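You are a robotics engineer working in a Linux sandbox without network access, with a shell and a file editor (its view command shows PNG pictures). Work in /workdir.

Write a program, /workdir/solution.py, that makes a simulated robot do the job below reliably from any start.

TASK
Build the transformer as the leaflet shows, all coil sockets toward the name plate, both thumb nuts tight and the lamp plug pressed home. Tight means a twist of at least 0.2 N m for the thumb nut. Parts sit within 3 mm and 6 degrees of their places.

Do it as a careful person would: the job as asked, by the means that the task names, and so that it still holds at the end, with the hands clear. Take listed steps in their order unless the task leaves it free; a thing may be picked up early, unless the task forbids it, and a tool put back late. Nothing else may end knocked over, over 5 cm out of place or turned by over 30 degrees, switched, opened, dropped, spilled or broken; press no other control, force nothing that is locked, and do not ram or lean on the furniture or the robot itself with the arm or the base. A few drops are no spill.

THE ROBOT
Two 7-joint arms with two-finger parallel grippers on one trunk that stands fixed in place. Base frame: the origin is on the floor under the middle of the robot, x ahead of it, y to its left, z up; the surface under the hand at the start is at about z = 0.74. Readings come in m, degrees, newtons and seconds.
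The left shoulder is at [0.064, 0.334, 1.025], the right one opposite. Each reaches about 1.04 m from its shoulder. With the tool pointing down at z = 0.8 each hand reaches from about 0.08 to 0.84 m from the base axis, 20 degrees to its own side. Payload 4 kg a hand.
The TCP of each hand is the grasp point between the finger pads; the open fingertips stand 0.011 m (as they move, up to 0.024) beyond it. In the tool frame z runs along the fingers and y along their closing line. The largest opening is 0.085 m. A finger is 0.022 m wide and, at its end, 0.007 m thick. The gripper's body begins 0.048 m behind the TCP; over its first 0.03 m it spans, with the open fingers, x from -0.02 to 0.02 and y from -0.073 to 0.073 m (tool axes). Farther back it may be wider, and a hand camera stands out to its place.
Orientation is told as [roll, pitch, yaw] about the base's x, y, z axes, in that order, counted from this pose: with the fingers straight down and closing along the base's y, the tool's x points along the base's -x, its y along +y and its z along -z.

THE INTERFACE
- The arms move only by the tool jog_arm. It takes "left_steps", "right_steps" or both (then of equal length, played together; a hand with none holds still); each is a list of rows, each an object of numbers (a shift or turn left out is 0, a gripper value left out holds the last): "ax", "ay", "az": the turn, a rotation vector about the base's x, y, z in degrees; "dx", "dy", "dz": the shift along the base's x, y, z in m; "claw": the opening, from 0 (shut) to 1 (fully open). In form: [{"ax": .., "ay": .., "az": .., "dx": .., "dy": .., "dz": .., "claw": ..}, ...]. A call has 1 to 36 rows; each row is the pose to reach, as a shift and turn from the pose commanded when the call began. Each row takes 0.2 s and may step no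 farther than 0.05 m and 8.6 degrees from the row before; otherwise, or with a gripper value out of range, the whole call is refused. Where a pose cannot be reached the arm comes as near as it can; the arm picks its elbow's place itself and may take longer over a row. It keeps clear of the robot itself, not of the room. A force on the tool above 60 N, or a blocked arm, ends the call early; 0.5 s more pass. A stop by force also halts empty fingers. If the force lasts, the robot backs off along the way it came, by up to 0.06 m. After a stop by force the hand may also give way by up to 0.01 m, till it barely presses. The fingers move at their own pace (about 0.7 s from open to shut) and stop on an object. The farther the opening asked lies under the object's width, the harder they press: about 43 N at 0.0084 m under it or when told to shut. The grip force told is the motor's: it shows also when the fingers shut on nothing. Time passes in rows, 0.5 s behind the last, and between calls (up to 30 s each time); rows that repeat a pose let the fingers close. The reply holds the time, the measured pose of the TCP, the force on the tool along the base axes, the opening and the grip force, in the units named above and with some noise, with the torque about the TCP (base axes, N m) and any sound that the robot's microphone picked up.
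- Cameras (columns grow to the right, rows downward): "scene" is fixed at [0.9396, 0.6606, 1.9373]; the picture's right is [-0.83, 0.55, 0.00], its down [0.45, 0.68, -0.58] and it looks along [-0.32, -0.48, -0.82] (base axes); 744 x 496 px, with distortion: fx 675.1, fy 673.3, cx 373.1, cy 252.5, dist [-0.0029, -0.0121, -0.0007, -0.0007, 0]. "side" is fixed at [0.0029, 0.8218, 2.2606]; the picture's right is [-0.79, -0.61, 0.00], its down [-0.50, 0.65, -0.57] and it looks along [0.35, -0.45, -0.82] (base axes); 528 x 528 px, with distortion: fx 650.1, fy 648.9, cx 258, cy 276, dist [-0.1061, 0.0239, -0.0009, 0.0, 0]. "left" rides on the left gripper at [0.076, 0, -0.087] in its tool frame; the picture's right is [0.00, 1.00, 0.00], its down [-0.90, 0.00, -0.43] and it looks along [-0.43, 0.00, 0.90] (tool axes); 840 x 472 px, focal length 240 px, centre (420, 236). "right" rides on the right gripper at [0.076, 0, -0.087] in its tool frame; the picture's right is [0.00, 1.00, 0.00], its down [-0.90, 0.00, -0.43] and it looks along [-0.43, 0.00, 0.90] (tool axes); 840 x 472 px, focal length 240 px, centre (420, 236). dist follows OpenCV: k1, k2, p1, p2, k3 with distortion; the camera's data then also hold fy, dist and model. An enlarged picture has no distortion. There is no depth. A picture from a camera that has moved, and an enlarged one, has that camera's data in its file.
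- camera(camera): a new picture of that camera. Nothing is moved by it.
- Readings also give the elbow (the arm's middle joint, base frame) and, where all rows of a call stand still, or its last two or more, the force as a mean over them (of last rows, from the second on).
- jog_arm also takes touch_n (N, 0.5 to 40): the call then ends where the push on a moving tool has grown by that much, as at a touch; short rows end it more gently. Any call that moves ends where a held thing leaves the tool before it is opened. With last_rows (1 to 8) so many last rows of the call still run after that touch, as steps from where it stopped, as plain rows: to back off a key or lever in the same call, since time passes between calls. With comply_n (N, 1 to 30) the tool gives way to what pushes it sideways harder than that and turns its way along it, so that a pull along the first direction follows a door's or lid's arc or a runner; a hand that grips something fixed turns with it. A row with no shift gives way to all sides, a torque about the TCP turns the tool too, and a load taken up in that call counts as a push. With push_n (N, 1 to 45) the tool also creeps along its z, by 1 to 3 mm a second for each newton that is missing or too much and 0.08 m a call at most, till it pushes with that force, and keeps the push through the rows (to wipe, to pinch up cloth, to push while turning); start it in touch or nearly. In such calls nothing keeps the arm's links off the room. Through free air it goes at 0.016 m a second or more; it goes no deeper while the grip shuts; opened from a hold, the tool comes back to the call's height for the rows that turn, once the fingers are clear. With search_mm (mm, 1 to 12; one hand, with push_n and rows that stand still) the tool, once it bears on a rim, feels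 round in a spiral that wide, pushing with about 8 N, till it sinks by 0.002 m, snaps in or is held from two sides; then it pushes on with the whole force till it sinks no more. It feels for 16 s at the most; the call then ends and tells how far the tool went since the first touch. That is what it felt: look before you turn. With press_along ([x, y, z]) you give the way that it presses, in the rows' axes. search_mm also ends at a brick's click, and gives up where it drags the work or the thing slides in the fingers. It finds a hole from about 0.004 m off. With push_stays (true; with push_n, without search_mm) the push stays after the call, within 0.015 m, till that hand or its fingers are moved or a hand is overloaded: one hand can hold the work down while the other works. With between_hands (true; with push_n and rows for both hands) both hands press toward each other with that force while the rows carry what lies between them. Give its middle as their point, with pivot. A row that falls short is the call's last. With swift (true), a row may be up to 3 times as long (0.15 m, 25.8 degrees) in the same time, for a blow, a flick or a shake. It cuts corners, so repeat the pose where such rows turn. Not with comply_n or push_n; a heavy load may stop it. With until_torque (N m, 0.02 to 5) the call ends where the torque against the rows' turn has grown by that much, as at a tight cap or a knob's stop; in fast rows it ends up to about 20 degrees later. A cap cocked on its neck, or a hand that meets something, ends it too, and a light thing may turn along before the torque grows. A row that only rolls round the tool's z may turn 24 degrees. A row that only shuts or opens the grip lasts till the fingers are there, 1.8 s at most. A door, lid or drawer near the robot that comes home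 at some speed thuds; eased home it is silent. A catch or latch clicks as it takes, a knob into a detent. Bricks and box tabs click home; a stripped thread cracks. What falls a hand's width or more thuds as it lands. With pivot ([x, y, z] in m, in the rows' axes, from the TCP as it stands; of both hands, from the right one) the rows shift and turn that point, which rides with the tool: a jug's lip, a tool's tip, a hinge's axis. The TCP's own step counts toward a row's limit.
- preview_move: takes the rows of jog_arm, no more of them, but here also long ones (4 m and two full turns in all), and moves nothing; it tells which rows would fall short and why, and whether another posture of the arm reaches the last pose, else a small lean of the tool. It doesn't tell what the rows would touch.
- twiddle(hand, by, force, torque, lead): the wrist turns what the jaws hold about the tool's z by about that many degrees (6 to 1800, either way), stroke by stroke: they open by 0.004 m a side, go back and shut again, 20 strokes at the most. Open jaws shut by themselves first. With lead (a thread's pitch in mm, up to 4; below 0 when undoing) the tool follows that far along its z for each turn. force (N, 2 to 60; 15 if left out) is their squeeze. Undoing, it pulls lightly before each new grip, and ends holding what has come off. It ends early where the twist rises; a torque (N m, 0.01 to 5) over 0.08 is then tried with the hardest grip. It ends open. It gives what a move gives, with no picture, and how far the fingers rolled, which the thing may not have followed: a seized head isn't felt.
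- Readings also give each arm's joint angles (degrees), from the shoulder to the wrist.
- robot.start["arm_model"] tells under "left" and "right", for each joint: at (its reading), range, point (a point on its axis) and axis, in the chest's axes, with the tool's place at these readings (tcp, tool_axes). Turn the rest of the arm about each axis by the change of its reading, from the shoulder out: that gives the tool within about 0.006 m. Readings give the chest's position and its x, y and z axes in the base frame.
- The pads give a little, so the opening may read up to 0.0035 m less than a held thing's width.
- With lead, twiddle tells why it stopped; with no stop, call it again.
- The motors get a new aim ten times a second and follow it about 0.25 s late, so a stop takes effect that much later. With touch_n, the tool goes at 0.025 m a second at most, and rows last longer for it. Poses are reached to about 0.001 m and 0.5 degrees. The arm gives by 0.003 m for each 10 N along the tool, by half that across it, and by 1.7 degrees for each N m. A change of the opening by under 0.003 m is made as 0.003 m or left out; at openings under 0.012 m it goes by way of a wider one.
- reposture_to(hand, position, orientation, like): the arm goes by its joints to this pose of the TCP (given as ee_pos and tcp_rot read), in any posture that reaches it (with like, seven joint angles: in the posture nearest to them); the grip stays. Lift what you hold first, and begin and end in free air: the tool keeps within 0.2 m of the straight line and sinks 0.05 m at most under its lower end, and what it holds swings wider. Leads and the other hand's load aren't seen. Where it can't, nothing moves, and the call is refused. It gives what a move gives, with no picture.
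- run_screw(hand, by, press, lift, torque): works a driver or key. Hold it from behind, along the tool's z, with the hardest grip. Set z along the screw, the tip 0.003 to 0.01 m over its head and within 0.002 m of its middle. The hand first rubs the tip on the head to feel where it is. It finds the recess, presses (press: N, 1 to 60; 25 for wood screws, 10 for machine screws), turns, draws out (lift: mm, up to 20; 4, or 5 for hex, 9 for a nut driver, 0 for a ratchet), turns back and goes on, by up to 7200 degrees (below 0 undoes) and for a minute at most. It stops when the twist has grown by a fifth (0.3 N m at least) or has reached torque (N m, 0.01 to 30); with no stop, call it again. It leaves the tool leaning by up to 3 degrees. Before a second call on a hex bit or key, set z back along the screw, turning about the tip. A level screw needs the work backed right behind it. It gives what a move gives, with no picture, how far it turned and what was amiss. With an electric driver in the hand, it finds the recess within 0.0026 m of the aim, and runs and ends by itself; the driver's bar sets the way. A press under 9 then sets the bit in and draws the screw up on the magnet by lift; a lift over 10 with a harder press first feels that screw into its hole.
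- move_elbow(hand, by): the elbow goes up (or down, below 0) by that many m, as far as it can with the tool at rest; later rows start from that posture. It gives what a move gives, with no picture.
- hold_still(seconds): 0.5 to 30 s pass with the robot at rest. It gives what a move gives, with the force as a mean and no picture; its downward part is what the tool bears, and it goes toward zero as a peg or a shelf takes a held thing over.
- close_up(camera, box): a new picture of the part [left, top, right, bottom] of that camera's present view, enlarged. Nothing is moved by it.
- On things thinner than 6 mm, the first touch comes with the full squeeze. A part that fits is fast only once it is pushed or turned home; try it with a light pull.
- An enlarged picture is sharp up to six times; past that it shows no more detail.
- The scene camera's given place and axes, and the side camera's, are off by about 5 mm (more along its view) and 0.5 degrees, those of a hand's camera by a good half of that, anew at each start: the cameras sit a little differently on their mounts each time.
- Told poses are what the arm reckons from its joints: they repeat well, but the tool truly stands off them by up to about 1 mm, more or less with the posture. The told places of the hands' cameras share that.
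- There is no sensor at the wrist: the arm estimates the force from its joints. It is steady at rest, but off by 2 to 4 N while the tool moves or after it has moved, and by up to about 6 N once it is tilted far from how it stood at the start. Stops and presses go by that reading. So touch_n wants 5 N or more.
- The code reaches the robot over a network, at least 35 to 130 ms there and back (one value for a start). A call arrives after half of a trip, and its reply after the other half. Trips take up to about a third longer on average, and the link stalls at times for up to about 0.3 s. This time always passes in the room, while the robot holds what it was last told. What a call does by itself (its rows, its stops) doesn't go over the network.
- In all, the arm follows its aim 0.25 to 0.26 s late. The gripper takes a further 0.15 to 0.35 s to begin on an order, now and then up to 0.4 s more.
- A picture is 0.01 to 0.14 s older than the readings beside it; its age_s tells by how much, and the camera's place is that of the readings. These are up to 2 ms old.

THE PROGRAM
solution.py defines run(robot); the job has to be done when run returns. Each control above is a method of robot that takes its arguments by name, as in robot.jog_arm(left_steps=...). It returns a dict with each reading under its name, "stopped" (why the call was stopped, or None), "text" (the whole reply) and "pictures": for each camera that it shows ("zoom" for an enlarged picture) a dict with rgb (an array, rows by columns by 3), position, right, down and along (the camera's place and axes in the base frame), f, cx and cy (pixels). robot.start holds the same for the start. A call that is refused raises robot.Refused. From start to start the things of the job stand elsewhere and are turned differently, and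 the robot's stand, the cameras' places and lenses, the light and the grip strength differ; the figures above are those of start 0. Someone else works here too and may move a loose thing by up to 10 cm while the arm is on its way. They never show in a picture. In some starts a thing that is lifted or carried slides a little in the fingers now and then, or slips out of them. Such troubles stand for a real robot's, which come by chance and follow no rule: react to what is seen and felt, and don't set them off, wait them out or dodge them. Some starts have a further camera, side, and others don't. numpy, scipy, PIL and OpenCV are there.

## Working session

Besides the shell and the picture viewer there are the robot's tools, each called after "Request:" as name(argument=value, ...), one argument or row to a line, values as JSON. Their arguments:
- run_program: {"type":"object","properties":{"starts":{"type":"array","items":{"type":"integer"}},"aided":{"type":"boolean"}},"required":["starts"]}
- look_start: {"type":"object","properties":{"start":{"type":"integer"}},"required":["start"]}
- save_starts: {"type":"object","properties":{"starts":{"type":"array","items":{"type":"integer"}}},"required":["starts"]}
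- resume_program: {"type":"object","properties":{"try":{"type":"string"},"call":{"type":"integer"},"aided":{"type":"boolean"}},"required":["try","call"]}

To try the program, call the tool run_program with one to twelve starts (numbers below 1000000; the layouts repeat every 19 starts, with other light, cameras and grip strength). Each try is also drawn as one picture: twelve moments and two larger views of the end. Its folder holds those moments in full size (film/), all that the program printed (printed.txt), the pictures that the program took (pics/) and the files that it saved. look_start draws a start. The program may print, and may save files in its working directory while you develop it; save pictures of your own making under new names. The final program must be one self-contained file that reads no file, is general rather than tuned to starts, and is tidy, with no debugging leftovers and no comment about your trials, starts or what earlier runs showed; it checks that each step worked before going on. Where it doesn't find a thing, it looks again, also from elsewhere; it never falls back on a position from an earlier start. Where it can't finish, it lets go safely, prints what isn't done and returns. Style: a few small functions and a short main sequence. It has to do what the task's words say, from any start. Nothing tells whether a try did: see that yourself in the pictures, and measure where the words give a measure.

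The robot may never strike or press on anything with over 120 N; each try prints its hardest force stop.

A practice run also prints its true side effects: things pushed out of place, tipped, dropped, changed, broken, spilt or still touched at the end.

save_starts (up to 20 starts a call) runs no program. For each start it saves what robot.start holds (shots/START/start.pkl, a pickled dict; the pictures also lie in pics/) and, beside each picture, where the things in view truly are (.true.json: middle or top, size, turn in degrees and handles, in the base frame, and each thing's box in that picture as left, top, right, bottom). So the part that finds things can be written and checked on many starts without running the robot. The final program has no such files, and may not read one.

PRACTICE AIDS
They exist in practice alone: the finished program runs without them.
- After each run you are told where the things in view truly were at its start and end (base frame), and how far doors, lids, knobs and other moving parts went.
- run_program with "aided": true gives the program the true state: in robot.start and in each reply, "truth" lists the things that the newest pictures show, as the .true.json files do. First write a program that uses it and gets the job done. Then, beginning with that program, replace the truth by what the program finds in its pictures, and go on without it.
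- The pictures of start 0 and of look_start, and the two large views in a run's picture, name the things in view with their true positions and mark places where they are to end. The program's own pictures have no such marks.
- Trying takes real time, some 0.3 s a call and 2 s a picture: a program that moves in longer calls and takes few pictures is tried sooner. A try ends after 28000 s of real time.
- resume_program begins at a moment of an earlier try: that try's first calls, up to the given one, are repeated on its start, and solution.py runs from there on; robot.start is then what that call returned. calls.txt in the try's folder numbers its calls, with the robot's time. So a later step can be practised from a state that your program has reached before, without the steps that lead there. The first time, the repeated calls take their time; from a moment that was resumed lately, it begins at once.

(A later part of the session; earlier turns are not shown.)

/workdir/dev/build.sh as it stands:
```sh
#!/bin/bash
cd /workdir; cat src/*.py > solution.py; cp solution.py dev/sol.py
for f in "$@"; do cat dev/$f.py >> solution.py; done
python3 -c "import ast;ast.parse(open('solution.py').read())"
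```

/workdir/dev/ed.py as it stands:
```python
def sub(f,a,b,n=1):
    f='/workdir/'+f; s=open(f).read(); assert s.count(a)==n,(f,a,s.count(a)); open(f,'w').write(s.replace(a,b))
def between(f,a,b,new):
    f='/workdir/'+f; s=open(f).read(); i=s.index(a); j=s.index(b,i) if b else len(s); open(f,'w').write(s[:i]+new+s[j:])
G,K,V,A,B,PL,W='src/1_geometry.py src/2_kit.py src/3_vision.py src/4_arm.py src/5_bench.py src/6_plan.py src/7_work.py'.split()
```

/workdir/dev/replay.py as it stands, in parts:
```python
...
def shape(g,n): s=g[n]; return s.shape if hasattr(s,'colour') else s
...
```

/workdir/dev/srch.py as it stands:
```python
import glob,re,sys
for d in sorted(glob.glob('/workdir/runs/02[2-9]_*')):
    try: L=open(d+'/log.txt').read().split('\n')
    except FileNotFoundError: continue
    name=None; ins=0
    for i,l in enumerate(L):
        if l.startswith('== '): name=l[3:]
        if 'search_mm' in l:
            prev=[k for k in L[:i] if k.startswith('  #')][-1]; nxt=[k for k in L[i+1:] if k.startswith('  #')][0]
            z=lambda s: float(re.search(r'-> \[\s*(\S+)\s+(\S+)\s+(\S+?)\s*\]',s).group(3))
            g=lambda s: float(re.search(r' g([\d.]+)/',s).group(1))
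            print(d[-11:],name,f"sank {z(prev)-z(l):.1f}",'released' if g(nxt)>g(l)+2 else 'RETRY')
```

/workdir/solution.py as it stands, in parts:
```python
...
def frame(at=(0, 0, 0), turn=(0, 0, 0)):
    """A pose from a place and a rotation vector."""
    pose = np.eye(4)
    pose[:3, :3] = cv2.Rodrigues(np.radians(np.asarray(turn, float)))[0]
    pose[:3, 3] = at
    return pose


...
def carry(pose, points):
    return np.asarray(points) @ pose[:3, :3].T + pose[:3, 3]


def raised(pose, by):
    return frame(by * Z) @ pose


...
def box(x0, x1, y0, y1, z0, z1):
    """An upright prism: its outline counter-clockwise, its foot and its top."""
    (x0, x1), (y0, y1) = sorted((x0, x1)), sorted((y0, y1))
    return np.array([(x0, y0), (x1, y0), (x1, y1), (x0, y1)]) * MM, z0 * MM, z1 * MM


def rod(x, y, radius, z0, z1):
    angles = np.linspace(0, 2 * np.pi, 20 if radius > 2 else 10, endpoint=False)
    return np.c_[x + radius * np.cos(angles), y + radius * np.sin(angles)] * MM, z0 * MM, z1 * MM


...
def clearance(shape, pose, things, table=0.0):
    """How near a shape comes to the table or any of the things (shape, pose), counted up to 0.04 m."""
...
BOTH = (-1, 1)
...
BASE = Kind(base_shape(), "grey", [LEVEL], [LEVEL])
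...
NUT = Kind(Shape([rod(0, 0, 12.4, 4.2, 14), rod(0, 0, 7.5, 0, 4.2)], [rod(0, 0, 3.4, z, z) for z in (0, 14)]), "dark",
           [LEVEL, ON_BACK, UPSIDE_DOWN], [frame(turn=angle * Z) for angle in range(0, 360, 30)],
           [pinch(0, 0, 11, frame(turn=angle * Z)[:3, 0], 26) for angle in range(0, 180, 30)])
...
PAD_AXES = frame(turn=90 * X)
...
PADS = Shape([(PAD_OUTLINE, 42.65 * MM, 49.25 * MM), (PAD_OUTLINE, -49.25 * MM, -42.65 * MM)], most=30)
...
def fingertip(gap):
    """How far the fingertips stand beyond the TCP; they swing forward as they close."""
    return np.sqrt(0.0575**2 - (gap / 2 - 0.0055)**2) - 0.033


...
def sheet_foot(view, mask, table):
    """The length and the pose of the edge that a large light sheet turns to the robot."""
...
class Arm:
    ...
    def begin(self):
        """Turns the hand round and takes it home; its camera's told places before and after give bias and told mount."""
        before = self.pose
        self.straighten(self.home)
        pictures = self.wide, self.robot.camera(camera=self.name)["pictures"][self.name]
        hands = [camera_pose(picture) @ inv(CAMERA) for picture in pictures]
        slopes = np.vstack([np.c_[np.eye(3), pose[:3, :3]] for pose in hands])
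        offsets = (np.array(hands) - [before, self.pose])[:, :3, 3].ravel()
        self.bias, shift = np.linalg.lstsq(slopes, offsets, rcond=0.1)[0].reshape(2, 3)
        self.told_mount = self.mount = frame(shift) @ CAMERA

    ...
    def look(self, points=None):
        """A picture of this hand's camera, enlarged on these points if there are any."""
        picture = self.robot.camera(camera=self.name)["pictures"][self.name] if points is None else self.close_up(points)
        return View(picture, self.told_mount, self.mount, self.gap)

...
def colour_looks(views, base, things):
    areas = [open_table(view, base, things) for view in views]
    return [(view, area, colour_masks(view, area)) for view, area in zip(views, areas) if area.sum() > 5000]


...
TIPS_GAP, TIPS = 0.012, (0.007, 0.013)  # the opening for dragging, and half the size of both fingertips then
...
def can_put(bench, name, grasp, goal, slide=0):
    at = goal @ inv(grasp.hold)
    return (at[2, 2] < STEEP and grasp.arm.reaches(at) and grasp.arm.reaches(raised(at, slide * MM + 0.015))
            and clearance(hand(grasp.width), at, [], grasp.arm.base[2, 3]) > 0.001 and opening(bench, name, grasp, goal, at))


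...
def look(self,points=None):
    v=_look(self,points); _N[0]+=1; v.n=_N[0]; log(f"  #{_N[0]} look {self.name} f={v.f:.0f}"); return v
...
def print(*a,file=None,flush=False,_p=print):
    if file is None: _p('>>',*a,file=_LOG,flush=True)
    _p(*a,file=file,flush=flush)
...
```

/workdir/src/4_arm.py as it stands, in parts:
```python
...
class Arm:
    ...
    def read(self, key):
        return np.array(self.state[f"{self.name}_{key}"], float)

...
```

Request:
run_program(
  starts=[58,46,89,91,92,93,94,95,96,97,98,99],
  aided=true,
)

```text
start 58: the program ran to its end; ended at 1228 s after 387 calls; force stops 0; side effects: none; picture: runs/030_start58/film.png
truly, at the start (base frame, m): horseshoe core middle [0.771, 0.247, 0.776], turned -102.0 degrees; red coil middle [0.734, -0.102, 0.764], turned 105.0 degrees; green coil middle [0.666, -0.332, 0.752], turned -83.0 degrees; yellow coil middle [0.555, -0.223, 0.752], turned -178.0 degrees; iron yoke middle [0.57, 0.213, 0.75], turned -70.0 degrees; clamp bar middle [0.419, 0.047, 0.745], turned 42.0 degrees; thumb nut middle [0.73, 0.414, 0.747], turned -146.0 degrees; thumb nut middle [0.771, 0.071, 0.747], turned -164.0 degrees; lamp plug middle [0.66, -0.101, 0.749], turned 27.0 degrees; lamp holder middle [0.69, -0.24, 0.75], turned -90.0 degrees
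truly, at the end (base frame, m): horseshoe core middle [0.635, 0.041, 0.788], turned 90.0 degrees; red coil middle [0.631, 0.076, 0.796], turned -90.0 degrees; green coil middle [0.632, 0.005, 0.784], turned -90.0 degrees; yellow coil middle [0.621, 0.006, 0.808], turned -90.0 degrees; iron yoke middle [0.635, 0.04, 0.834], turned -91.0 degrees; clamp bar middle [0.634, 0.04, 0.849], turned -90.0 degrees; thumb nut middle [0.635, 0.122, 0.861], turned 73.0 degrees; thumb nut middle [0.635, -0.042, 0.861], turned 145.0 degrees; lamp plug middle [0.595, 0.006, 0.831], turned 90.0 degrees; blue resistor middle [0.537, 0.657, 0.765], turned -90.0 degrees
left nut: the left hand didn't get through: stopped in row 13 (left hand): the held thing left the tool; the commanded pose is now the measured one

start 46: the program ran to its end; ended at 1059 s after 306 calls; force stops 0; side effects: none; picture: runs/030_start46/film.png
truly, at the start (base frame, m): horseshoe core middle [0.731, 0.135, 0.776], turned 96.0 degrees; red coil middle [0.614, 0.331, 0.764], turned 4.0 degrees; green coil middle [0.761, -0.242, 0.752], turned 61.0 degrees; yellow coil middle [0.643, -0.336, 0.752], turned -105.0 degrees; iron yoke middle [0.546, 0.23, 0.75], turned -52.0 degrees; clamp bar middle [0.445, 0.098, 0.745], turned -19.0 degrees; thumb nut middle [0.805, 0.117, 0.747], turned -115.0 degrees; thumb nut middle [0.756, -0.028, 0.747], turned 165.0 degrees; lamp plug middle [0.563, -0.125, 0.749], turned -35.0 degrees
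truly, at the end (base frame, m): horseshoe core middle [0.635, 0.041, 0.788], turned 90.0 degrees; red coil middle [0.631, 0.076, 0.796], turned -90.0 degrees; green coil middle [0.632, 0.005, 0.784], turned -90.0 degrees; yellow coil middle [0.621, 0.006, 0.808], turned -91.0 degrees; iron yoke middle [0.635, 0.041, 0.834], turned -90.0 degrees; clamp bar middle [0.635, 0.04, 0.849], turned -90.0 degrees; thumb nut middle [0.635, 0.122, 0.861], turned -135.0 degrees; thumb nut middle [0.635, -0.042, 0.861], turned 179.0 degrees; lamp plug middle [0.596, 0.006, 0.831], turned 89.0 degrees; blue resistor middle [0.537, 0.657, 0.765], turned -90.0 degrees

start 89: the program ran to its end; ended at 974 s after 271 calls; force stops 0; side effects: none; picture: runs/030_start89/film.png
truly, at the start (base frame, m): horseshoe core middle [0.468, 0.226, 0.776], turned -73.0 degrees; red coil middle [0.703, 0.385, 0.764], turned 29.0 degrees; green coil middle [0.594, -0.18, 0.752], turned 59.0 degrees; yellow coil middle [0.692, -0.168, 0.752], turned -10.0 degrees; iron yoke middle [0.773, 0.23, 0.75], turned -43.0 degrees; clamp bar middle [0.409, -0.124, 0.745], turned 50.0 degrees; thumb nut middle [0.627, 0.23, 0.747], turned -105.0 degrees; thumb nut middle [0.703, -0.292, 0.747], turned -9.0 degrees; lamp plug middle [0.507, -0.296, 0.749], turned 178.0 degrees; lamp holder middle [0.64, -0.29, 0.75], turned -90.0 degrees
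truly, at the end (base frame, m): horseshoe core middle [0.585, -0.01, 0.788], turned -89.0 degrees; red coil middle [0.581, 0.024, 0.796], turned -90.0 degrees; green coil middle [0.582, -0.046, 0.784], turned -91.0 degrees; yellow coil middle [0.571, -0.044, 0.808], turned -92.0 degrees; iron yoke middle [0.585, -0.01, 0.834], turned -90.0 degrees; clamp bar middle [0.585, -0.011, 0.849], turned -90.0 degrees; thumb nut middle [0.585, 0.072, 0.861], turned -175.0 degrees; thumb nut middle [0.585, -0.092, 0.861], turned 16.0 degrees; lamp plug middle [0.545, -0.043, 0.831], turned 88.0 degrees; blue resistor middle [0.487, 0.607, 0.765], turned -90.0 degrees; white link plug middle [0.549, 0.607, 0.765], turned -90.0 degrees; black transistor middle [0.611, 0.609, 0.765], turned -90.0 degrees; parts holder middle [0.58, 0.64, 0.75], turned -90.0 degrees

start 91: the program ran to its end; ended at 953 s after 270 calls; force stops 0; side effects: none; picture: runs/030_start91/film.png
truly, at the start (base frame, m): horseshoe core middle [0.687, 0.189, 0.776], turned -55.0 degrees; red coil middle [0.549, 0.211, 0.764], turned -111.0 degrees; green coil middle [0.714, -0.028, 0.752], turned -77.0 degrees; yellow coil middle [0.601, -0.413, 0.752], turned 25.0 degrees; iron yoke middle [0.418, 0.062, 0.75], turned 89.0 degrees; clamp bar middle [0.479, 0.049, 0.745], turned 77.0 degrees; thumb nut middle [0.682, 0.083, 0.747], turned 173.0 degrees; thumb nut middle [0.561, -0.18, 0.747], turned 15.0 degrees; lamp plug middle [0.439, -0.175, 0.749], turned -11.0 degrees; lamp holder middle [0.64, -0.29, 0.75], turned -90.0 degrees
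truly, at the end (base frame, m): horseshoe core middle [0.585, -0.009, 0.788], turned -90.0 degrees; red coil middle [0.582, 0.026, 0.796], turned -90.0 degrees; green coil middle [0.582, -0.045, 0.784], turned -90.0 degrees; yellow coil middle [0.572, -0.044, 0.808], turned -90.0 degrees; iron yoke middle [0.585, -0.01, 0.834], turned 89.0 degrees; clamp bar middle [0.585, -0.01, 0.849], turned -90.0 degrees; thumb nut middle [0.585, 0.072, 0.861], turned 139.0 degrees; thumb nut middle [0.585, -0.092, 0.861], turned -75.0 degrees; lamp plug middle [0.545, -0.044, 0.831], turned 90.0 degrees; blue resistor middle [0.487, 0.607, 0.765], turned -90.0 degrees; white link plug middle [0.549, 0.607, 0.765], turned -90.0 degrees; black transistor middle [0.611, 0.609, 0.765], turned -90.0 degrees; parts holder middle [0.58, 0.64, 0.75], turned -90.0 degrees

start 92: the program ran to its end; ended at 978 s after 274 calls; force stops 0; side effects: none; picture: runs/030_start92/film.png
truly, at the start (base frame, m): horseshoe core middle [0.523, 0.122, 0.776], turned -83.0 degrees; red coil middle [0.6, 0.143, 0.764], turned -51.0 degrees; green coil middle [0.718, -0.026, 0.752], turned -18.0 degrees; yellow coil middle [0.482, -0.216, 0.752], turned -20.0 degrees; iron yoke middle [0.413, 0.119, 0.75], turned -168.0 degrees; clamp bar middle [0.342, -0.06, 0.745], turned 46.0 degrees; thumb nut middle [0.707, 0.088, 0.747], turned 158.0 degrees; thumb nut middle [0.475, -0.297, 0.747], turned 34.0 degrees; lamp plug middle [0.736, -0.375, 0.749], turned -4.0 degrees; lamp holder middle [0.64, -0.34, 0.75], turned -90.0 degrees
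truly, at the end (base frame, m): horseshoe core middle [0.585, -0.06, 0.788], turned -90.0 degrees; red coil middle [0.581, -0.025, 0.796], turned -90.0 degrees; green coil middle [0.582, -0.096, 0.784], turned -90.0 degrees; yellow coil middle [0.572, -0.095, 0.808], turned -91.0 degrees; iron yoke middle [0.586, -0.06, 0.834], turned -90.0 degrees; clamp bar middle [0.585, -0.06, 0.849], turned 90.0 degrees; thumb nut middle [0.585, 0.022, 0.861], turned 123.0 degrees; thumb nut middle [0.585, -0.142, 0.861], turned 54.0 degrees; lamp plug middle [0.546, -0.094, 0.831], turned 89.0 degrees; blue resistor middle [0.487, 0.557, 0.765], turned -90.0 degrees; white link plug middle [0.549, 0.557, 0.765], turned -90.0 degrees; black transistor middle [0.611, 0.559, 0.765], turned -90.0 degrees; parts holder middle [0.58, 0.59, 0.75], turned -90.0 degrees

start 93: the program ran to its end; ended at 1224 s after 372 calls; force stops 0; side effects: none; picture: runs/030_start93/film.png
truly, at the start (base frame, m): horseshoe core middle [0.655, 0.07, 0.776], turned 76.0 degrees; red coil middle [0.348, 0.218, 0.764], turned -47.0 degrees; green coil middle [0.647, -0.112, 0.752], turned -87.0 degrees; yellow coil middle [0.71, -0.248, 0.752], turned 19.0 degrees; iron yoke middle [0.519, 0.345, 0.75], turned 33.0 degrees; clamp bar middle [0.41, 0.073, 0.745], turned 72.0 degrees; thumb nut middle [0.606, 0.355, 0.747], turned 74.0 degrees; thumb nut middle [0.433, -0.074, 0.747], turned -19.0 degrees; lamp plug middle [0.726, -0.105, 0.749], turned 165.0 degrees; lamp holder middle [0.64, -0.24, 0.75], turned -90.0 degrees
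truly, at the end (base frame, m): horseshoe core middle [0.585, 0.04, 0.788], turned 90.0 degrees; red coil middle [0.581, 0.075, 0.796], turned -90.0 degrees; green coil middle [0.582, 0.005, 0.784], turned -90.0 degrees; yellow coil middle [0.572, 0.006, 0.808], turned -90.0 degrees; iron yoke middle [0.585, 0.039, 0.834], turned -90.0 degrees; clamp bar middle [0.585, 0.04, 0.849], turned -90.0 degrees; thumb nut middle [0.585, 0.122, 0.861], turned -14.0 degrees; thumb nut middle [0.585, -0.042, 0.861], turned -154.0 degrees; lamp plug middle [0.546, 0.006, 0.831], turned 90.0 degrees; blue resistor middle [0.487, 0.657, 0.765], turned -90.0 degrees; white link plug middle [0.549, 0.657, 0.765], turned -90.0 degrees
green coil: the green coil isn't in the fingers
yellow coil: the right hand didn't get through: stopped in row 10 (right hand): the held thing left the tool; the commanded pose is now the measured one

start 94: the program ran to its end; ended at 1143 s after 332 calls; force stops 0; side effects: none; picture: runs/030_start94/film.png
truly, at the start (base frame, m): horseshoe core middle [0.669, 0.197, 0.776], turned -129.0 degrees; red coil middle [0.628, 0.3, 0.764], turned 36.0 degrees; green coil middle [0.63, -0.209, 0.752], turned -125.0 degrees; yellow coil middle [0.483, -0.011, 0.752], turned -9.0 degrees; iron yoke middle [0.499, 0.117, 0.75], turned -71.0 degrees; clamp bar middle [0.752, 0.03, 0.745], turned 104.0 degrees; thumb nut middle [0.436, 0.281, 0.747], turned -60.0 degrees; thumb nut middle [0.434, -0.211, 0.747], turned -25.0 degrees; lamp plug middle [0.496, -0.136, 0.749], turned -131.0 degrees; lamp holder middle [0.69, -0.29, 0.75], turned -90.0 degrees
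truly, at the end (base frame, m): horseshoe core middle [0.635, -0.009, 0.788], turned 90.0 degrees; red coil middle [0.631, 0.026, 0.796], turned -90.0 degrees; green coil middle [0.632, -0.044, 0.784], turned -90.0 degrees; yellow coil middle [0.622, -0.045, 0.808], turned -88.0 degrees; iron yoke middle [0.635, -0.01, 0.834], turned -90.0 degrees; clamp bar middle [0.635, -0.01, 0.849], turned 90.0 degrees; thumb nut middle [0.635, -0.092, 0.861], turned -45.0 degrees; thumb nut middle [0.635, 0.072, 0.861], turned -115.0 degrees; lamp plug middle [0.596, -0.046, 0.831], turned 92.0 degrees; blue resistor middle [0.537, 0.607, 0.765], turned -90.0 degrees; white link plug middle [0.599, 0.607, 0.765], turned -90.0 degrees
clamp bar: the fingers met something on the way to the clamp bar

start 95: the program ran to its end; ended at 1126 s after 342 calls; force stops 0; side effects: none; picture: runs/030_start95/film.png
truly, at the start (base frame, m): horseshoe core middle [0.739, 0.243, 0.776], turned -174.0 degrees; red coil middle [0.715, 0.154, 0.764], turned 140.0 degrees; green coil middle [0.755, 0.05, 0.752], turned 74.0 degrees; yellow coil middle [0.597, -0.187, 0.752], turned 168.0 degrees; iron yoke middle [0.522, 0.334, 0.75], turned 81.0 degrees; clamp bar middle [0.448, 0.048, 0.745], turned -152.0 degrees; thumb nut middle [0.613, 0.269, 0.747], turned -151.0 degrees; thumb nut middle [0.608, -0.269, 0.747], turned 101.0 degrees; lamp plug middle [0.437, -0.134, 0.749], turned -129.0 degrees
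truly, at the end (base frame, m): horseshoe core middle [0.635, -0.01, 0.788], turned -90.0 degrees; red coil middle [0.631, 0.025, 0.796], turned -90.0 degrees; green coil middle [0.632, -0.045, 0.784], turned -90.0 degrees; yellow coil middle [0.621, -0.044, 0.808], turned -89.0 degrees; iron yoke middle [0.635, -0.009, 0.834], turned -90.0 degrees; clamp bar middle [0.634, -0.011, 0.849], turned 90.0 degrees; thumb nut middle [0.635, 0.072, 0.861], turned 120.0 degrees; thumb nut middle [0.635, -0.092, 0.861], turned 119.0 degrees; lamp plug middle [0.595, -0.044, 0.831], turned 91.0 degrees; blue resistor middle [0.537, 0.607, 0.765], turned -90.0 degrees; white link plug middle [0.599, 0.607, 0.765], turned -90.0 degrees
core: the core isn't in the fingers

start 96: the program ran to its end; ended at 1037 s after 305 calls; force stops 0; side effects: none; picture: runs/030_start96/film.png
truly, at the start (base frame, m): horseshoe core middle [0.771, 0.247, 0.776], turned -102.0 degrees; red coil middle [0.734, -0.102, 0.764], turned 105.0 degrees; green coil middle [0.666, -0.332, 0.752], turned -83.0 degrees; yellow coil middle [0.555, -0.223, 0.752], turned -178.0 degrees; iron yoke middle [0.57, 0.213, 0.75], turned -70.0 degrees; clamp bar middle [0.419, 0.047, 0.745], turned 42.0 degrees; thumb nut middle [0.73, 0.414, 0.747], turned -146.0 degrees; thumb nut middle [0.771, 0.071, 0.747], turned -164.0 degrees; lamp plug middle [0.66, -0.101, 0.749], turned 27.0 degrees
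truly, at the end (base frame, m): horseshoe core middle [0.635, 0.041, 0.788], turned 90.0 degrees; red coil middle [0.632, 0.076, 0.796], turned -90.0 degrees; green coil middle [0.632, 0.005, 0.784], turned -90.0 degrees; yellow coil middle [0.622, 0.006, 0.808], turned -90.0 degrees; iron yoke middle [0.634, 0.041, 0.834], turned -90.0 degrees; clamp bar middle [0.635, 0.04, 0.849], turned -90.0 degrees; thumb nut middle [0.635, 0.122, 0.861], turned 111.0 degrees; thumb nut middle [0.635, -0.042, 0.861], turned 123.0 degrees; lamp plug middle [0.596, 0.006, 0.831], turned 90.0 degrees; blue resistor middle [0.537, 0.657, 0.765], turned -90.0 degrees

start 97: the program ran to its end; ended at 982 s after 275 calls; force stops 0; side effects: none; picture: runs/030_start97/film.png
truly, at the start (base frame, m): horseshoe core middle [0.611, 0.287, 0.776], turned -110.0 degrees; red coil middle [0.761, 0.162, 0.764], turned -90.0 degrees; green coil middle [0.364, -0.095, 0.752], turned 73.0 degrees; yellow coil middle [0.558, -0.379, 0.752], turned 26.0 degrees; iron yoke middle [0.717, -0.172, 0.75], turned -135.0 degrees; clamp bar middle [0.483, 0.069, 0.745], turned 37.0 degrees; thumb nut middle [0.543, 0.176, 0.747], turned 176.0 degrees; thumb nut middle [0.527, -0.288, 0.747], turned 155.0 degrees; lamp plug middle [0.371, -0.244, 0.749], turned -58.0 degrees; lamp holder middle [0.64, -0.39, 0.75], turned -90.0 degrees; transformer leaflet middle [0.888, -0.157, 0.873], turned -87.0 degrees; blue resistor middle [0.487, 0.507, 0.765], turned -90.0 degrees
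truly, at the end (base frame, m): horseshoe core middle [0.585, -0.11, 0.788], turned 91.0 degrees; red coil middle [0.581, -0.074, 0.796], turned -90.0 degrees; green coil middle [0.582, -0.145, 0.784], turned -90.0 degrees; yellow coil middle [0.572, -0.145, 0.808], turned -90.0 degrees; iron yoke middle [0.585, -0.11, 0.834], turned -89.0 degrees; clamp bar middle [0.585, -0.109, 0.849], turned 90.0 degrees; thumb nut middle [0.585, -0.028, 0.861], turned -115.0 degrees; thumb nut middle [0.585, -0.192, 0.861], turned 128.0 degrees; lamp plug middle [0.546, -0.145, 0.831], turned 90.0 degrees; blue resistor middle [0.487, 0.507, 0.765], turned -90.0 degrees; white link plug middle [0.549, 0.507, 0.765], turned -90.0 degrees; parts holder middle [0.58, 0.54, 0.75], turned -90.0 degrees; black transistor middle [0.611, 0.509, 0.765], turned -90.0 degrees

start 98: the program ran to its end; ended at 1137 s after 343 calls; force stops 0; side effects: none; picture: runs/030_start98/film.png
truly, at the start (base frame, m): horseshoe core middle [0.671, -0.087, 0.776], turned -94.0 degrees; red coil middle [0.549, 0.117, 0.764], turned 151.0 degrees; green coil middle [0.554, -0.244, 0.752], turned -156.0 degrees; yellow coil middle [0.437, -0.186, 0.752], turned 104.0 degrees; iron yoke middle [0.629, 0.293, 0.75], turned 34.0 degrees; clamp bar middle [0.373, 0.118, 0.745], turned -31.0 degrees; thumb nut middle [0.727, 0.103, 0.747], turned 115.0 degrees; thumb nut middle [0.462, -0.076, 0.747], turned -100.0 degrees; lamp plug middle [0.624, -0.471, 0.749], turned -176.0 degrees; lamp holder middle [0.64, -0.34, 0.75], turned -90.0 degrees
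truly, at the end (base frame, m): horseshoe core middle [0.585, -0.06, 0.788], turned -90.0 degrees; red coil middle [0.581, -0.025, 0.796], turned -90.0 degrees; green coil middle [0.582, -0.095, 0.784], turned -90.0 degrees; yellow coil middle [0.571, -0.095, 0.808], turned -91.0 degrees; iron yoke middle [0.585, -0.061, 0.834], turned -90.0 degrees; clamp bar middle [0.585, -0.06, 0.849], turned -90.0 degrees; thumb nut middle [0.585, 0.022, 0.861], turned 30.0 degrees; thumb nut middle [0.585, -0.142, 0.861], turned -93.0 degrees; lamp plug middle [0.545, -0.095, 0.831], turned 89.0 degrees; blue resistor middle [0.487, 0.557, 0.765], turned -90.0 degrees; white link plug middle [0.549, 0.557, 0.765], turned -90.0 degrees; black transistor middle [0.611, 0.559, 0.765], turned -90.0 degrees; parts holder middle [0.58, 0.59, 0.75], turned -90.0 degrees
red coil: the right hand didn't get through: stopped in row 13 (right hand): the held thing left the tool; the commanded pose is now the measured one

start 99: the program ran to its end; ended at 1050 s after 297 calls; force stops 0; side effects: none; picture: runs/030_start99/film.png
truly, at the start (base frame, m): horseshoe core middle [0.606, 0.326, 0.776], turned 36.0 degrees; red coil middle [0.631, 0.429, 0.764], turned 10.0 degrees; green coil middle [0.533, 0.215, 0.752], turned -1.0 degrees; yellow coil middle [0.487, -0.087, 0.752], turned -106.0 degrees; iron yoke middle [0.775, 0.228, 0.75], turned -9.0 degrees; clamp bar middle [0.761, -0.027, 0.745], turned 111.0 degrees; thumb nut middle [0.496, 0.312, 0.747], turned 50.0 degrees; thumb nut middle [0.468, -0.184, 0.747], turned -11.0 degrees; lamp plug middle [0.544, -0.307, 0.749], turned -110.0 degrees
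truly, at the end (base frame, m): horseshoe core middle [0.635, 0.04, 0.788], turned -90.0 degrees; red coil middle [0.632, 0.075, 0.796], turned -90.0 degrees; green coil middle [0.632, 0.005, 0.784], turned -90.0 degrees; yellow coil middle [0.621, 0.005, 0.808], turned -91.0 degrees; iron yoke middle [0.635, 0.039, 0.834], turned -90.0 degrees; clamp bar middle [0.635, 0.04, 0.849], turned -90.0 degrees; thumb nut middle [0.635, 0.122, 0.861], turned -45.0 degrees; thumb nut middle [0.635, -0.042, 0.861], turned -103.0 degrees; lamp plug middle [0.595, 0.005, 0.831], turned 89.0 degrees
green coil: the left hand didn't get through: stopped in row 8 (left hand): the held thing left the tool; the commanded pose is now the measured one
```

```bash
cd /workdir; rm -rf backup/src_030; cp -r src backup/src_030; grep -h "begin bias" runs/030_*/log.txt | sed 's/.*look//' | cut -c1-90 | paste - - ; python3 - <<'EOF'
import re
s=open('/workdir/dev/srch.py').read().replace("02[2-9]_*","030_*"); exec(s)
EOF
grep -h "hardest\|force stop" runs/030_*/printed.txt | head -3; for d in runs/030_*; do grep -h "in seat" $d/log.txt | tail -2 | tr '\n' ' ' | cut -c1-140; echo; done
```

```text
 left begin bias [-0.75  0.26  0.04] shift [ 0.12 -0.02 -0.04]	 right begin bias [-0.41  0.   -0.25] shift [ 0.98 -0.04  0.26]
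 left begin bias [ 0.55  0.47 -0.63] shift [ 2.26 -0.38  0.63]	 right begin bias [-0.08  0.21 -0.15] shift [ 0.05 -0.01  0.15]
 left begin bias [-0.08  1.07  0.03] shift [-0.01  0.12 -0.03]	 right begin bias [-0.65  0.29 -0.1 ] shift [ 0.09 -0.    0.1 ]
 left begin bias [ 1.19 -0.29  0.03] shift [ 0.2   0.02 -0.02]	 right begin bias [0.56 0.56 0.03] shift [-0.    0.1  -0.03]
 left begin bias [ 0.76  0.85 -0.05] shift [ 0.1  -0.03  0.05]	 right begin bias [-0.26  0.58 -0.11] shift [0.   0.11 0.11]
 left begin bias [0.6  0.48 0.06] shift [ 0.01  0.02 -0.06]	 right begin bias [ 0.02  0.32 -0.  ] shift [0.16 0.13 0.  ]
 left begin bias [ 0.11 -0.68  0.02] shift [ 0.   -0.14 -0.02]	 right begin bias [ 0.37 -0.04 -0.03] shift [0.02 0.06 0.03]
 left begin bias [ 0.42  0.95 -0.02] shift [0.   0.06 0.02]	 right begin bias [-0.28  0.26 -0.  ] shift [0.23 0.11 0.  ]
 left begin bias [ 1.31  0.47 -0.01] shift [0.02 0.03 0.01]	 right begin bias [ 0.02  0.68 -0.09] shift [ 0.04 -0.09  0.09]
 left begin bias [0.76 0.08 0.04] shift [ 0.25  0.2  -0.04]	 right begin bias [ 0.19  0.39 -0.07] shift [-0.03 -0.03  0.07]
 left begin bias [0.49 0.75 0.09] shift [ 0.15 -0.07 -0.09]	 right begin bias [-0.2   0.29 -0.04] shift [0.18 0.09 0.04]
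 left begin bias [-0.51 -0.71 -0.09] shift [-0.06 -0.17  0.09]	 right begin bias [ 0.33 -0.24 -0.07] shift [ 0.11 -0.12  0.07]
030_start58 left nut sank 6.1 released
030_start94 green coil sank -0.4 RETRY
030_start95 clamp bar sank 1.2 released
   in seat [ 0.  -0.   6.9] [-0.35  0.34  0.05]    in seat [0.  0.2 0.3] [ 0.28  0.25 -0.27] 

   in seat [ 0.2  0.2 10.2] [-1.17  0.77  0.19]    in seat [-0.1  0.3 -0.1] [ 0.38 -0.43 -0.18] 

   in seat [-0.3 -0.1 12.1] [-0.38 -0.43 -0.06]    in seat [-0.1  0.  -0. ] [-1.28  0.12  0.06] 

   in seat [-0.1  0.1 10.1] [-0.6   0.11  0.11]    in seat [-0.1  0.   0.2] [-0.81 -0.25  0.01] 

   in seat [ 0.  -0.2  9.9] [-0.97  0.49  0.07]    in seat [ 0.1 -0.2  0.3] [-1.04  0.58 -0.02] 

   in seat [0.1 0.1 6. ] [-0.73  0.45  0.04]    in seat [0.1 0.2 0.2] [-0.93  0.36  0.03] 

   in seat [-0.4  0.  10.6] [-0.65 -0.63  0.06]    in seat [ 0.   0.  -0.1] [-1.1   0.5  -0.09] 

   in seat [-0.2  0.1 10.6] [-0.57 -0.4   0.1 ]    in seat [-0.2 -0.   0.1] [-0.96 -0.34  0.18] 

   in seat [0.5 0.1 7.3] [-1.03  1.71  0.15]    in seat [-0.   0.2  0.2] [ 0.38  0.4  -0.13] 

   in seat [ 0.  -0.2  6.6] [-0.55  0.38  0.01]    in seat [ 0.1 -0.1  0.2] [-1.31  0.72  0.02] 

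   in seat [-1.3 -0.2 11.4] [-0.92 -3.34  0.19]    in seat [-0.1 -0.1 -0. ] [-1.28 -0.21  0.04] 

   in seat [-0.1 -0.2  9.9] [-1.08 -0.13  0.19]    in seat [-0.2 -0.2 -0. ] [-1.25 -0.12  0.21] 
```

```bash
cd /workdir; n=$(grep -n "fingers met something" runs/030_start94/log.txt | head -1 | cut -d: -f1); sed -n "$((n-16)),$((n+3))p" runs/030_start94/log.txt | grep -vE "truth (red|green|yellow|iron|horse|thumb|lamp|blue|white|black|parts)" | sed -E 's/ q\[[^]]*\]//; s/ M\[[^]]*\]//' | cut -c1-220
```

```text
== clamp bar
checkpoint 144
   plan clamp bar at [752.6  28.8 738.9] [ 0.  0. 15.]: left w22 [745.4  55.7 767.7] [  0.  10. 105.] -> [635.2  16.9 873.4] [ 0.04  9.95 89.92] 0.1s
  #145 t360.4 r jog_22  -> [ 400.5 -325.5 1009.9] [  0.    0.2 161.9] F[ 0.4 -0.2 -0.1] g85.3/0.1 L0.20 
  #146 t363.6 r jog_13  -> [ 300.  -459.7 1050.9] [  0.3   0.1 179.8] F[ 0.  -0.5  0.6] g85.3/0.1 L0.22 
  #147 t366.9 l jog_13  -> [467.3 308.3 976.8] [ -0.2   3.7 151.7] F[-0.3  4.7  1.8] g85.3/0.1 L0.17 
  #148 t369.8 l jog_11  -> [620.3 169.7 903.6] [  0.1   7.1 126.3] F[-1.   2.6  0.9] g85.3/0.1 L0.21 
  #149 t373.0 l jog_13  -> [745.3  56.2 837.1] [  0.   10.1 105.3] F[0.  2.2 0.7] g85.3/0.0 L0.28 
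  #150 t374.0 l jog_2  -> [745.3  56.1 837.2] [  0.   10.1 105.3] F[-0.1  1.6  0.4] g85.3/0.1 L0.28 
  #151 look left f=318
     best BAR of 4 #0 q=0.96 e=60/60 [751.8  29.3 740.4] [-0.   -0.   13.57] d=[-0.8   0.49 -0.23] 0.2s
   plan clamp bar at [751.8  29.3 740.4] [-0.   -0.   13.57]: left w22 [750.5  34.7 767.8] [ -0.    20.   103.57] -> [635.1  -5.4 872. ] [ 0.04 19.95 89.93] 0.1s
       truth clamp bar (773, 88, 745) 103.0 (190, 22, 10) {'tilt': 0, 'foot_top_z': [0.74, 0.75]}
  #152 t377.1 l jog_7  -> [750.1  34.9 802.7] [ -0.2  20.1 103.2] F[0.4 0.8 1.4] g40.8/0.1 L0.25 
  #153 t377.9 l jog_1  -> [750.1  34.9 802.9] [ -0.3  20.1 103.2] F[0.6 0.8 1.4] g40.8/0.1 L0.25 
  #154 t381.3 l jog_14 {'touch_n': 10} -> [753.5  35.2 774.7] [ -0.4  20.1 103.4] F[-2.1  1.9  8.1] g41.3/0.6 L0.25 
>> clamp bar: the fingers met something on the way to the clamp bar
       truth clamp bar (775, 88, 745) 104.0 (190, 22, 10) {'tilt': 0, 'foot_top_z': [0.74, 0.75]}
  #155 t383.4 l jog_4  -> [753.7  35.  774.2] [ -0.5  20.1 103.4] F[0.3 1.1 0.3] g50.8/0.0 L0.25 
  #156 t385.6 l jog_8  -> [750.8  34.9 817.6] [  0.1  19.8 103.6] F[-1.1  1.4 -0.8] g50.8/0.1 L0.25 
```

```bash
cd /workdir; dev/build.sh; python3 - <<'EOF'
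import ast,re,collections
s=open('solution.py').read(); t=ast.parse(s)
words=collections.Counter(re.findall(r'[A-Za-z_]\w*',s))
names=set()
for n in ast.walk(t):
    if isinstance(n,(ast.FunctionDef,ast.ClassDef)): names.add(n.name)
    elif isinstance(n,ast.Name) and isinstance(n.ctx,ast.Store): names.add(n.id)
    elif isinstance(n,ast.Attribute) and isinstance(n.ctx,ast.Store): names.add(n.attr)
    elif isinstance(n,ast.alias): names.add(n.asname or n.name)
print('once:',[n for n in names if words[n]<2])
for f in ast.walk(t):
    if isinstance(f,ast.FunctionDef):
        st={n.id for n in ast.walk(f) if isinstance(n,ast.Name) and isinstance(n.ctx,ast.Store)}|{a.arg for a in f.args.args}
        ld={n.id for n in ast.walk(f) if isinstance(n,ast.Name) and isinstance(n.ctx,ast.Load)}
        if st-ld-{'_','self'}: print('unused in',f.name,st-ld-{'_'})
        if f.end_lineno-f.lineno>26: print('long',f.name,f.end_lineno-f.lineno)
for i,l in enumerate(s.split('\n'),1):
    if len(l)>125: print(i,len(l),l)
print(len(s.split('\n')))
EOF
grep -nE "open\(|pickle|truth|start [0-9]|trial|debug" solution.py | head
```

```text
once: ['run']
long fill 29
204 126         solids += [box(-10.4, 10.4, s * 45.4, s * 55.7, 12, 32), rod(0, s * 82, 5.4, 12, 104), rod(0, s * 82, 2.85, 104, 125)]
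227 130 PLUG = Kind(Shape([box(-8.7, 8.7, -18.8, 18.8, 0, 19.8), rod(0, 0, 5.5, 19.8, 25)] + [rod(0, s * 9.5, 2, -14.5, 0) for s in BOTH],
285 127         bulk += [box(-7, 7, s * half, s * (half + 7), tip - 4, tip), box(-11, 11, s * half, s * (half + 7), tip - 40, tip - 3),
471 133     masks["dark"] &= area | (warmth > -0.08) | (light < -0.75)  # the base's plate is bluer than their tops, lighter than their sides
472 127     return {colour: cv2.morphologyEx(mask.astype(np.uint8), cv2.MORPH_OPEN, np.ones((3, 3))) for colour, mask in masks.items()}
486 131     _, score, _, best = cv2.minMaxLoc(cv2.matchTemplate(window, np.float32(inner / inner.sum() - ring / ring.sum()), cv2.TM_CCORR))
846 127     feet = [sheet_foot(view, masks["light"] & area, arm.base[2, 3]) for view, area, masks in colour_looks(views, arm.base, [])]
865 132         shots += [(arm.look(carry(arm.pose @ PAD_AXES, PADS.skin)), PADS), (arm.look(carry(arm.base, BASE.shape.skin)), BASE.shape)]
881 126     first, second = (fit_pose([sight(*shot).view], BASE.shape, arm.base, (7, 7, 2, 0.1, 0.1, 4)).pose for shot in shots[1::2])
906 130         if score > 0.4 and name not in found and not blank and clearance(kinds[name].shape, raised(pose, -0.004), taken) > -0.003:
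1016 126         if in_sight and (step.kind is not NUT or grasp.hold[2, 2] < -0.995) and can_put(bench, name, grasp, seat, step.slide):
1024 127     offsets = sorted(product(np.arange(-0.25, 0.01, 0.04), np.arange(-0.32, 0.33, 0.04)), key=lambda offset: np.hypot(*offset))
1065 131     poses = [tool(top, yaw) @ frame(turn=slant) @ frame(-fingertip(TIPS_GAP) * Z) for slant in slants for yaw in range(0, 360, 30)]
1453
604:        self.told_mount = self.mount = CAMERA  # how the camera sits on the hand, as the robot tells it and in truth
```

```bash
cd /workdir; cat > dev/e21.py <<'EOF'
from ed import *
sub(K,'''        solids += [box(-10.4, 10.4, s * 45.4, s * 55.7, 12, 32), rod(0, s * 82, 5.4, 12, 104), rod(0, s * 82, 2.85, 104, 125)]
''','''        solids += [box(-10.4, 10.4, s * 45.4, s * 55.7, 12, 32)]
        solids += [rod(0, s * 82, 5.4, 12, 104), rod(0, s * 82, 2.85, 104, 125)]
''')
sub(K,'''rod(0, 0, 5.5, 19.8, 25)] + [rod(0, s * 9.5, 2, -14.5, 0) for s in BOTH],
''','''rod(0, 0, 5.5, 19.8, 25)]
                  + [rod(0, s * 9.5, 2, -14.5, 0) for s in BOTH],
''')
sub(K,'''tip - 4, tip), box(-11, 11, s * half''','''tip - 4, tip),
                 box(-11, 11, s * half''')
sub(V,'''    masks["dark"] &= area | (warmth > -0.08) | (light < -0.75)  # the base's plate is bluer than their tops, lighter than their sides
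    return {colour: cv2.morphologyEx(mask.astype(np.uint8), cv2.MORPH_OPEN, np.ones((3, 3))) for colour, mask in masks.items()}
''','''    # The base's plate is bluer than the tops of dark parts and lighter than their sides.
    masks["dark"] &= area | (warmth > -0.08) | (light < -0.75)
    return {colour: cv2.morphologyEx(np.uint8(mask), cv2.MORPH_OPEN, np.ones((3, 3))) for colour, mask in masks.items()}
''')
sub(V,'''    _, score, _, best = cv2.minMaxLoc(cv2.matchTemplate(window, np.float32(inner / inner.sum() - ring / ring.sum()), cv2.TM_CCORR))
''','''    template = np.float32(inner / inner.sum() - ring / ring.sum())
    _, score, _, best = cv2.minMaxLoc(cv2.matchTemplate(window, template, cv2.TM_CCORR))
''')
sub(B,'''    feet = [sheet_foot(view, masks["light"] & area, arm.base[2, 3]) for view, area, masks in colour_looks(views, arm.base, [])]
''','''    looks = colour_looks(views, arm.base, [])
    feet = [sheet_foot(view, masks["light"] & area, arm.base[2, 3]) for view, area, masks in looks]
''')
sub(B,'''        shots += [(arm.look(carry(arm.pose @ PAD_AXES, PADS.skin)), PADS), (arm.look(carry(arm.base, BASE.shape.skin)), BASE.shape)]
''','''        for shape, pose in ((PADS, arm.pose @ PAD_AXES), (BASE.shape, arm.base)):
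            shots.append((arm.look(carry(pose, shape.skin)), shape))
''')
sub(B,'''(7, 7, 2, 0.1, 0.1, 4)).pose for shot in shots[1::2])
''','''(7, 7, 2, 0.1, 0.1, 4)).pose
                     for shot in shots[1::2])
''')
sub(B,'''        if score > 0.4 and name not in found and not blank and clearance(kinds[name].shape, raised(pose, -0.004), taken) > -0.003:
            found[name] = pose
''','''        if score > 0.4 and name not in found and not blank:
            if clearance(kinds[name].shape, raised(pose, -0.004), taken) > -0.003:
                found[name] = pose
''')
sub(PL,'''        if in_sight and (step.kind is not NUT or grasp.hold[2, 2] < -0.995) and can_put(bench, name, grasp, seat, step.slide):
''','''        askew = step.kind is NUT and grasp.hold[2, 2] >= -0.995
        if in_sight and not askew and can_put(bench, name, grasp, seat, step.slide):
''')
sub(PL,'''    offsets = sorted(product(np.arange(-0.25, 0.01, 0.04), np.arange(-0.32, 0.33, 0.04)), key=lambda offset: np.hypot(*offset))
''','''    offsets = sorted(product(np.arange(-0.25, 0.01, 0.04), np.arange(-0.32, 0.33, 0.04)), key=lambda xy: np.hypot(*xy))
''')
sub(PL,'''@ frame(-fingertip(TIPS_GAP) * Z) for slant in slants for yaw in range(0, 360, 30)]
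''','''@ frame(-fingertip(TIPS_GAP) * Z)
             for slant in slants for yaw in range(0, 360, 30)]
''')
sub(A,'''as the robot tells it and in truth''','''as told and as measured''')
sub(A,'''        """Turns the hand round and takes it home; its camera's told places before and after give bias and told mount."""
''','''        """Takes the hand home, which turns it round.

        The camera's told places before and after show the bias, which doesn't turn along, and the told mount, which does.
        """
''')
EOF
cd dev; python3 e21.py; cd ..; dev/build.sh; awk 'length>125' solution.py | wc -l; python3 -c "import solution; print('ok', len(solution.STEPS))"; rm -rf __pycache__; tail -22 solution.py; cp solution.py backup/solution_031.py; rm -rf backup/src_031; cp -r src backup/src_031
```

```text
0
ok 9
    """Empties the hands and takes them out of the way."""
    for _ in range(3):
        try:
            if bench.held:
                free_hands(bench)
            for arm in bench.arms:
                bench.park(arm)
            return
        except Setback as setback:
            print(setback)


def run(robot):
    bench = Bench(robot)
    try:
        take_stock(bench)
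        for name in STEPS:
            persist(bench, name)
    except Setback as setback:
        print(f"{setback}; not done:", ", ".join(name for name in STEPS if name not in bench.built))
    finally:
        withdraw(bench)
```

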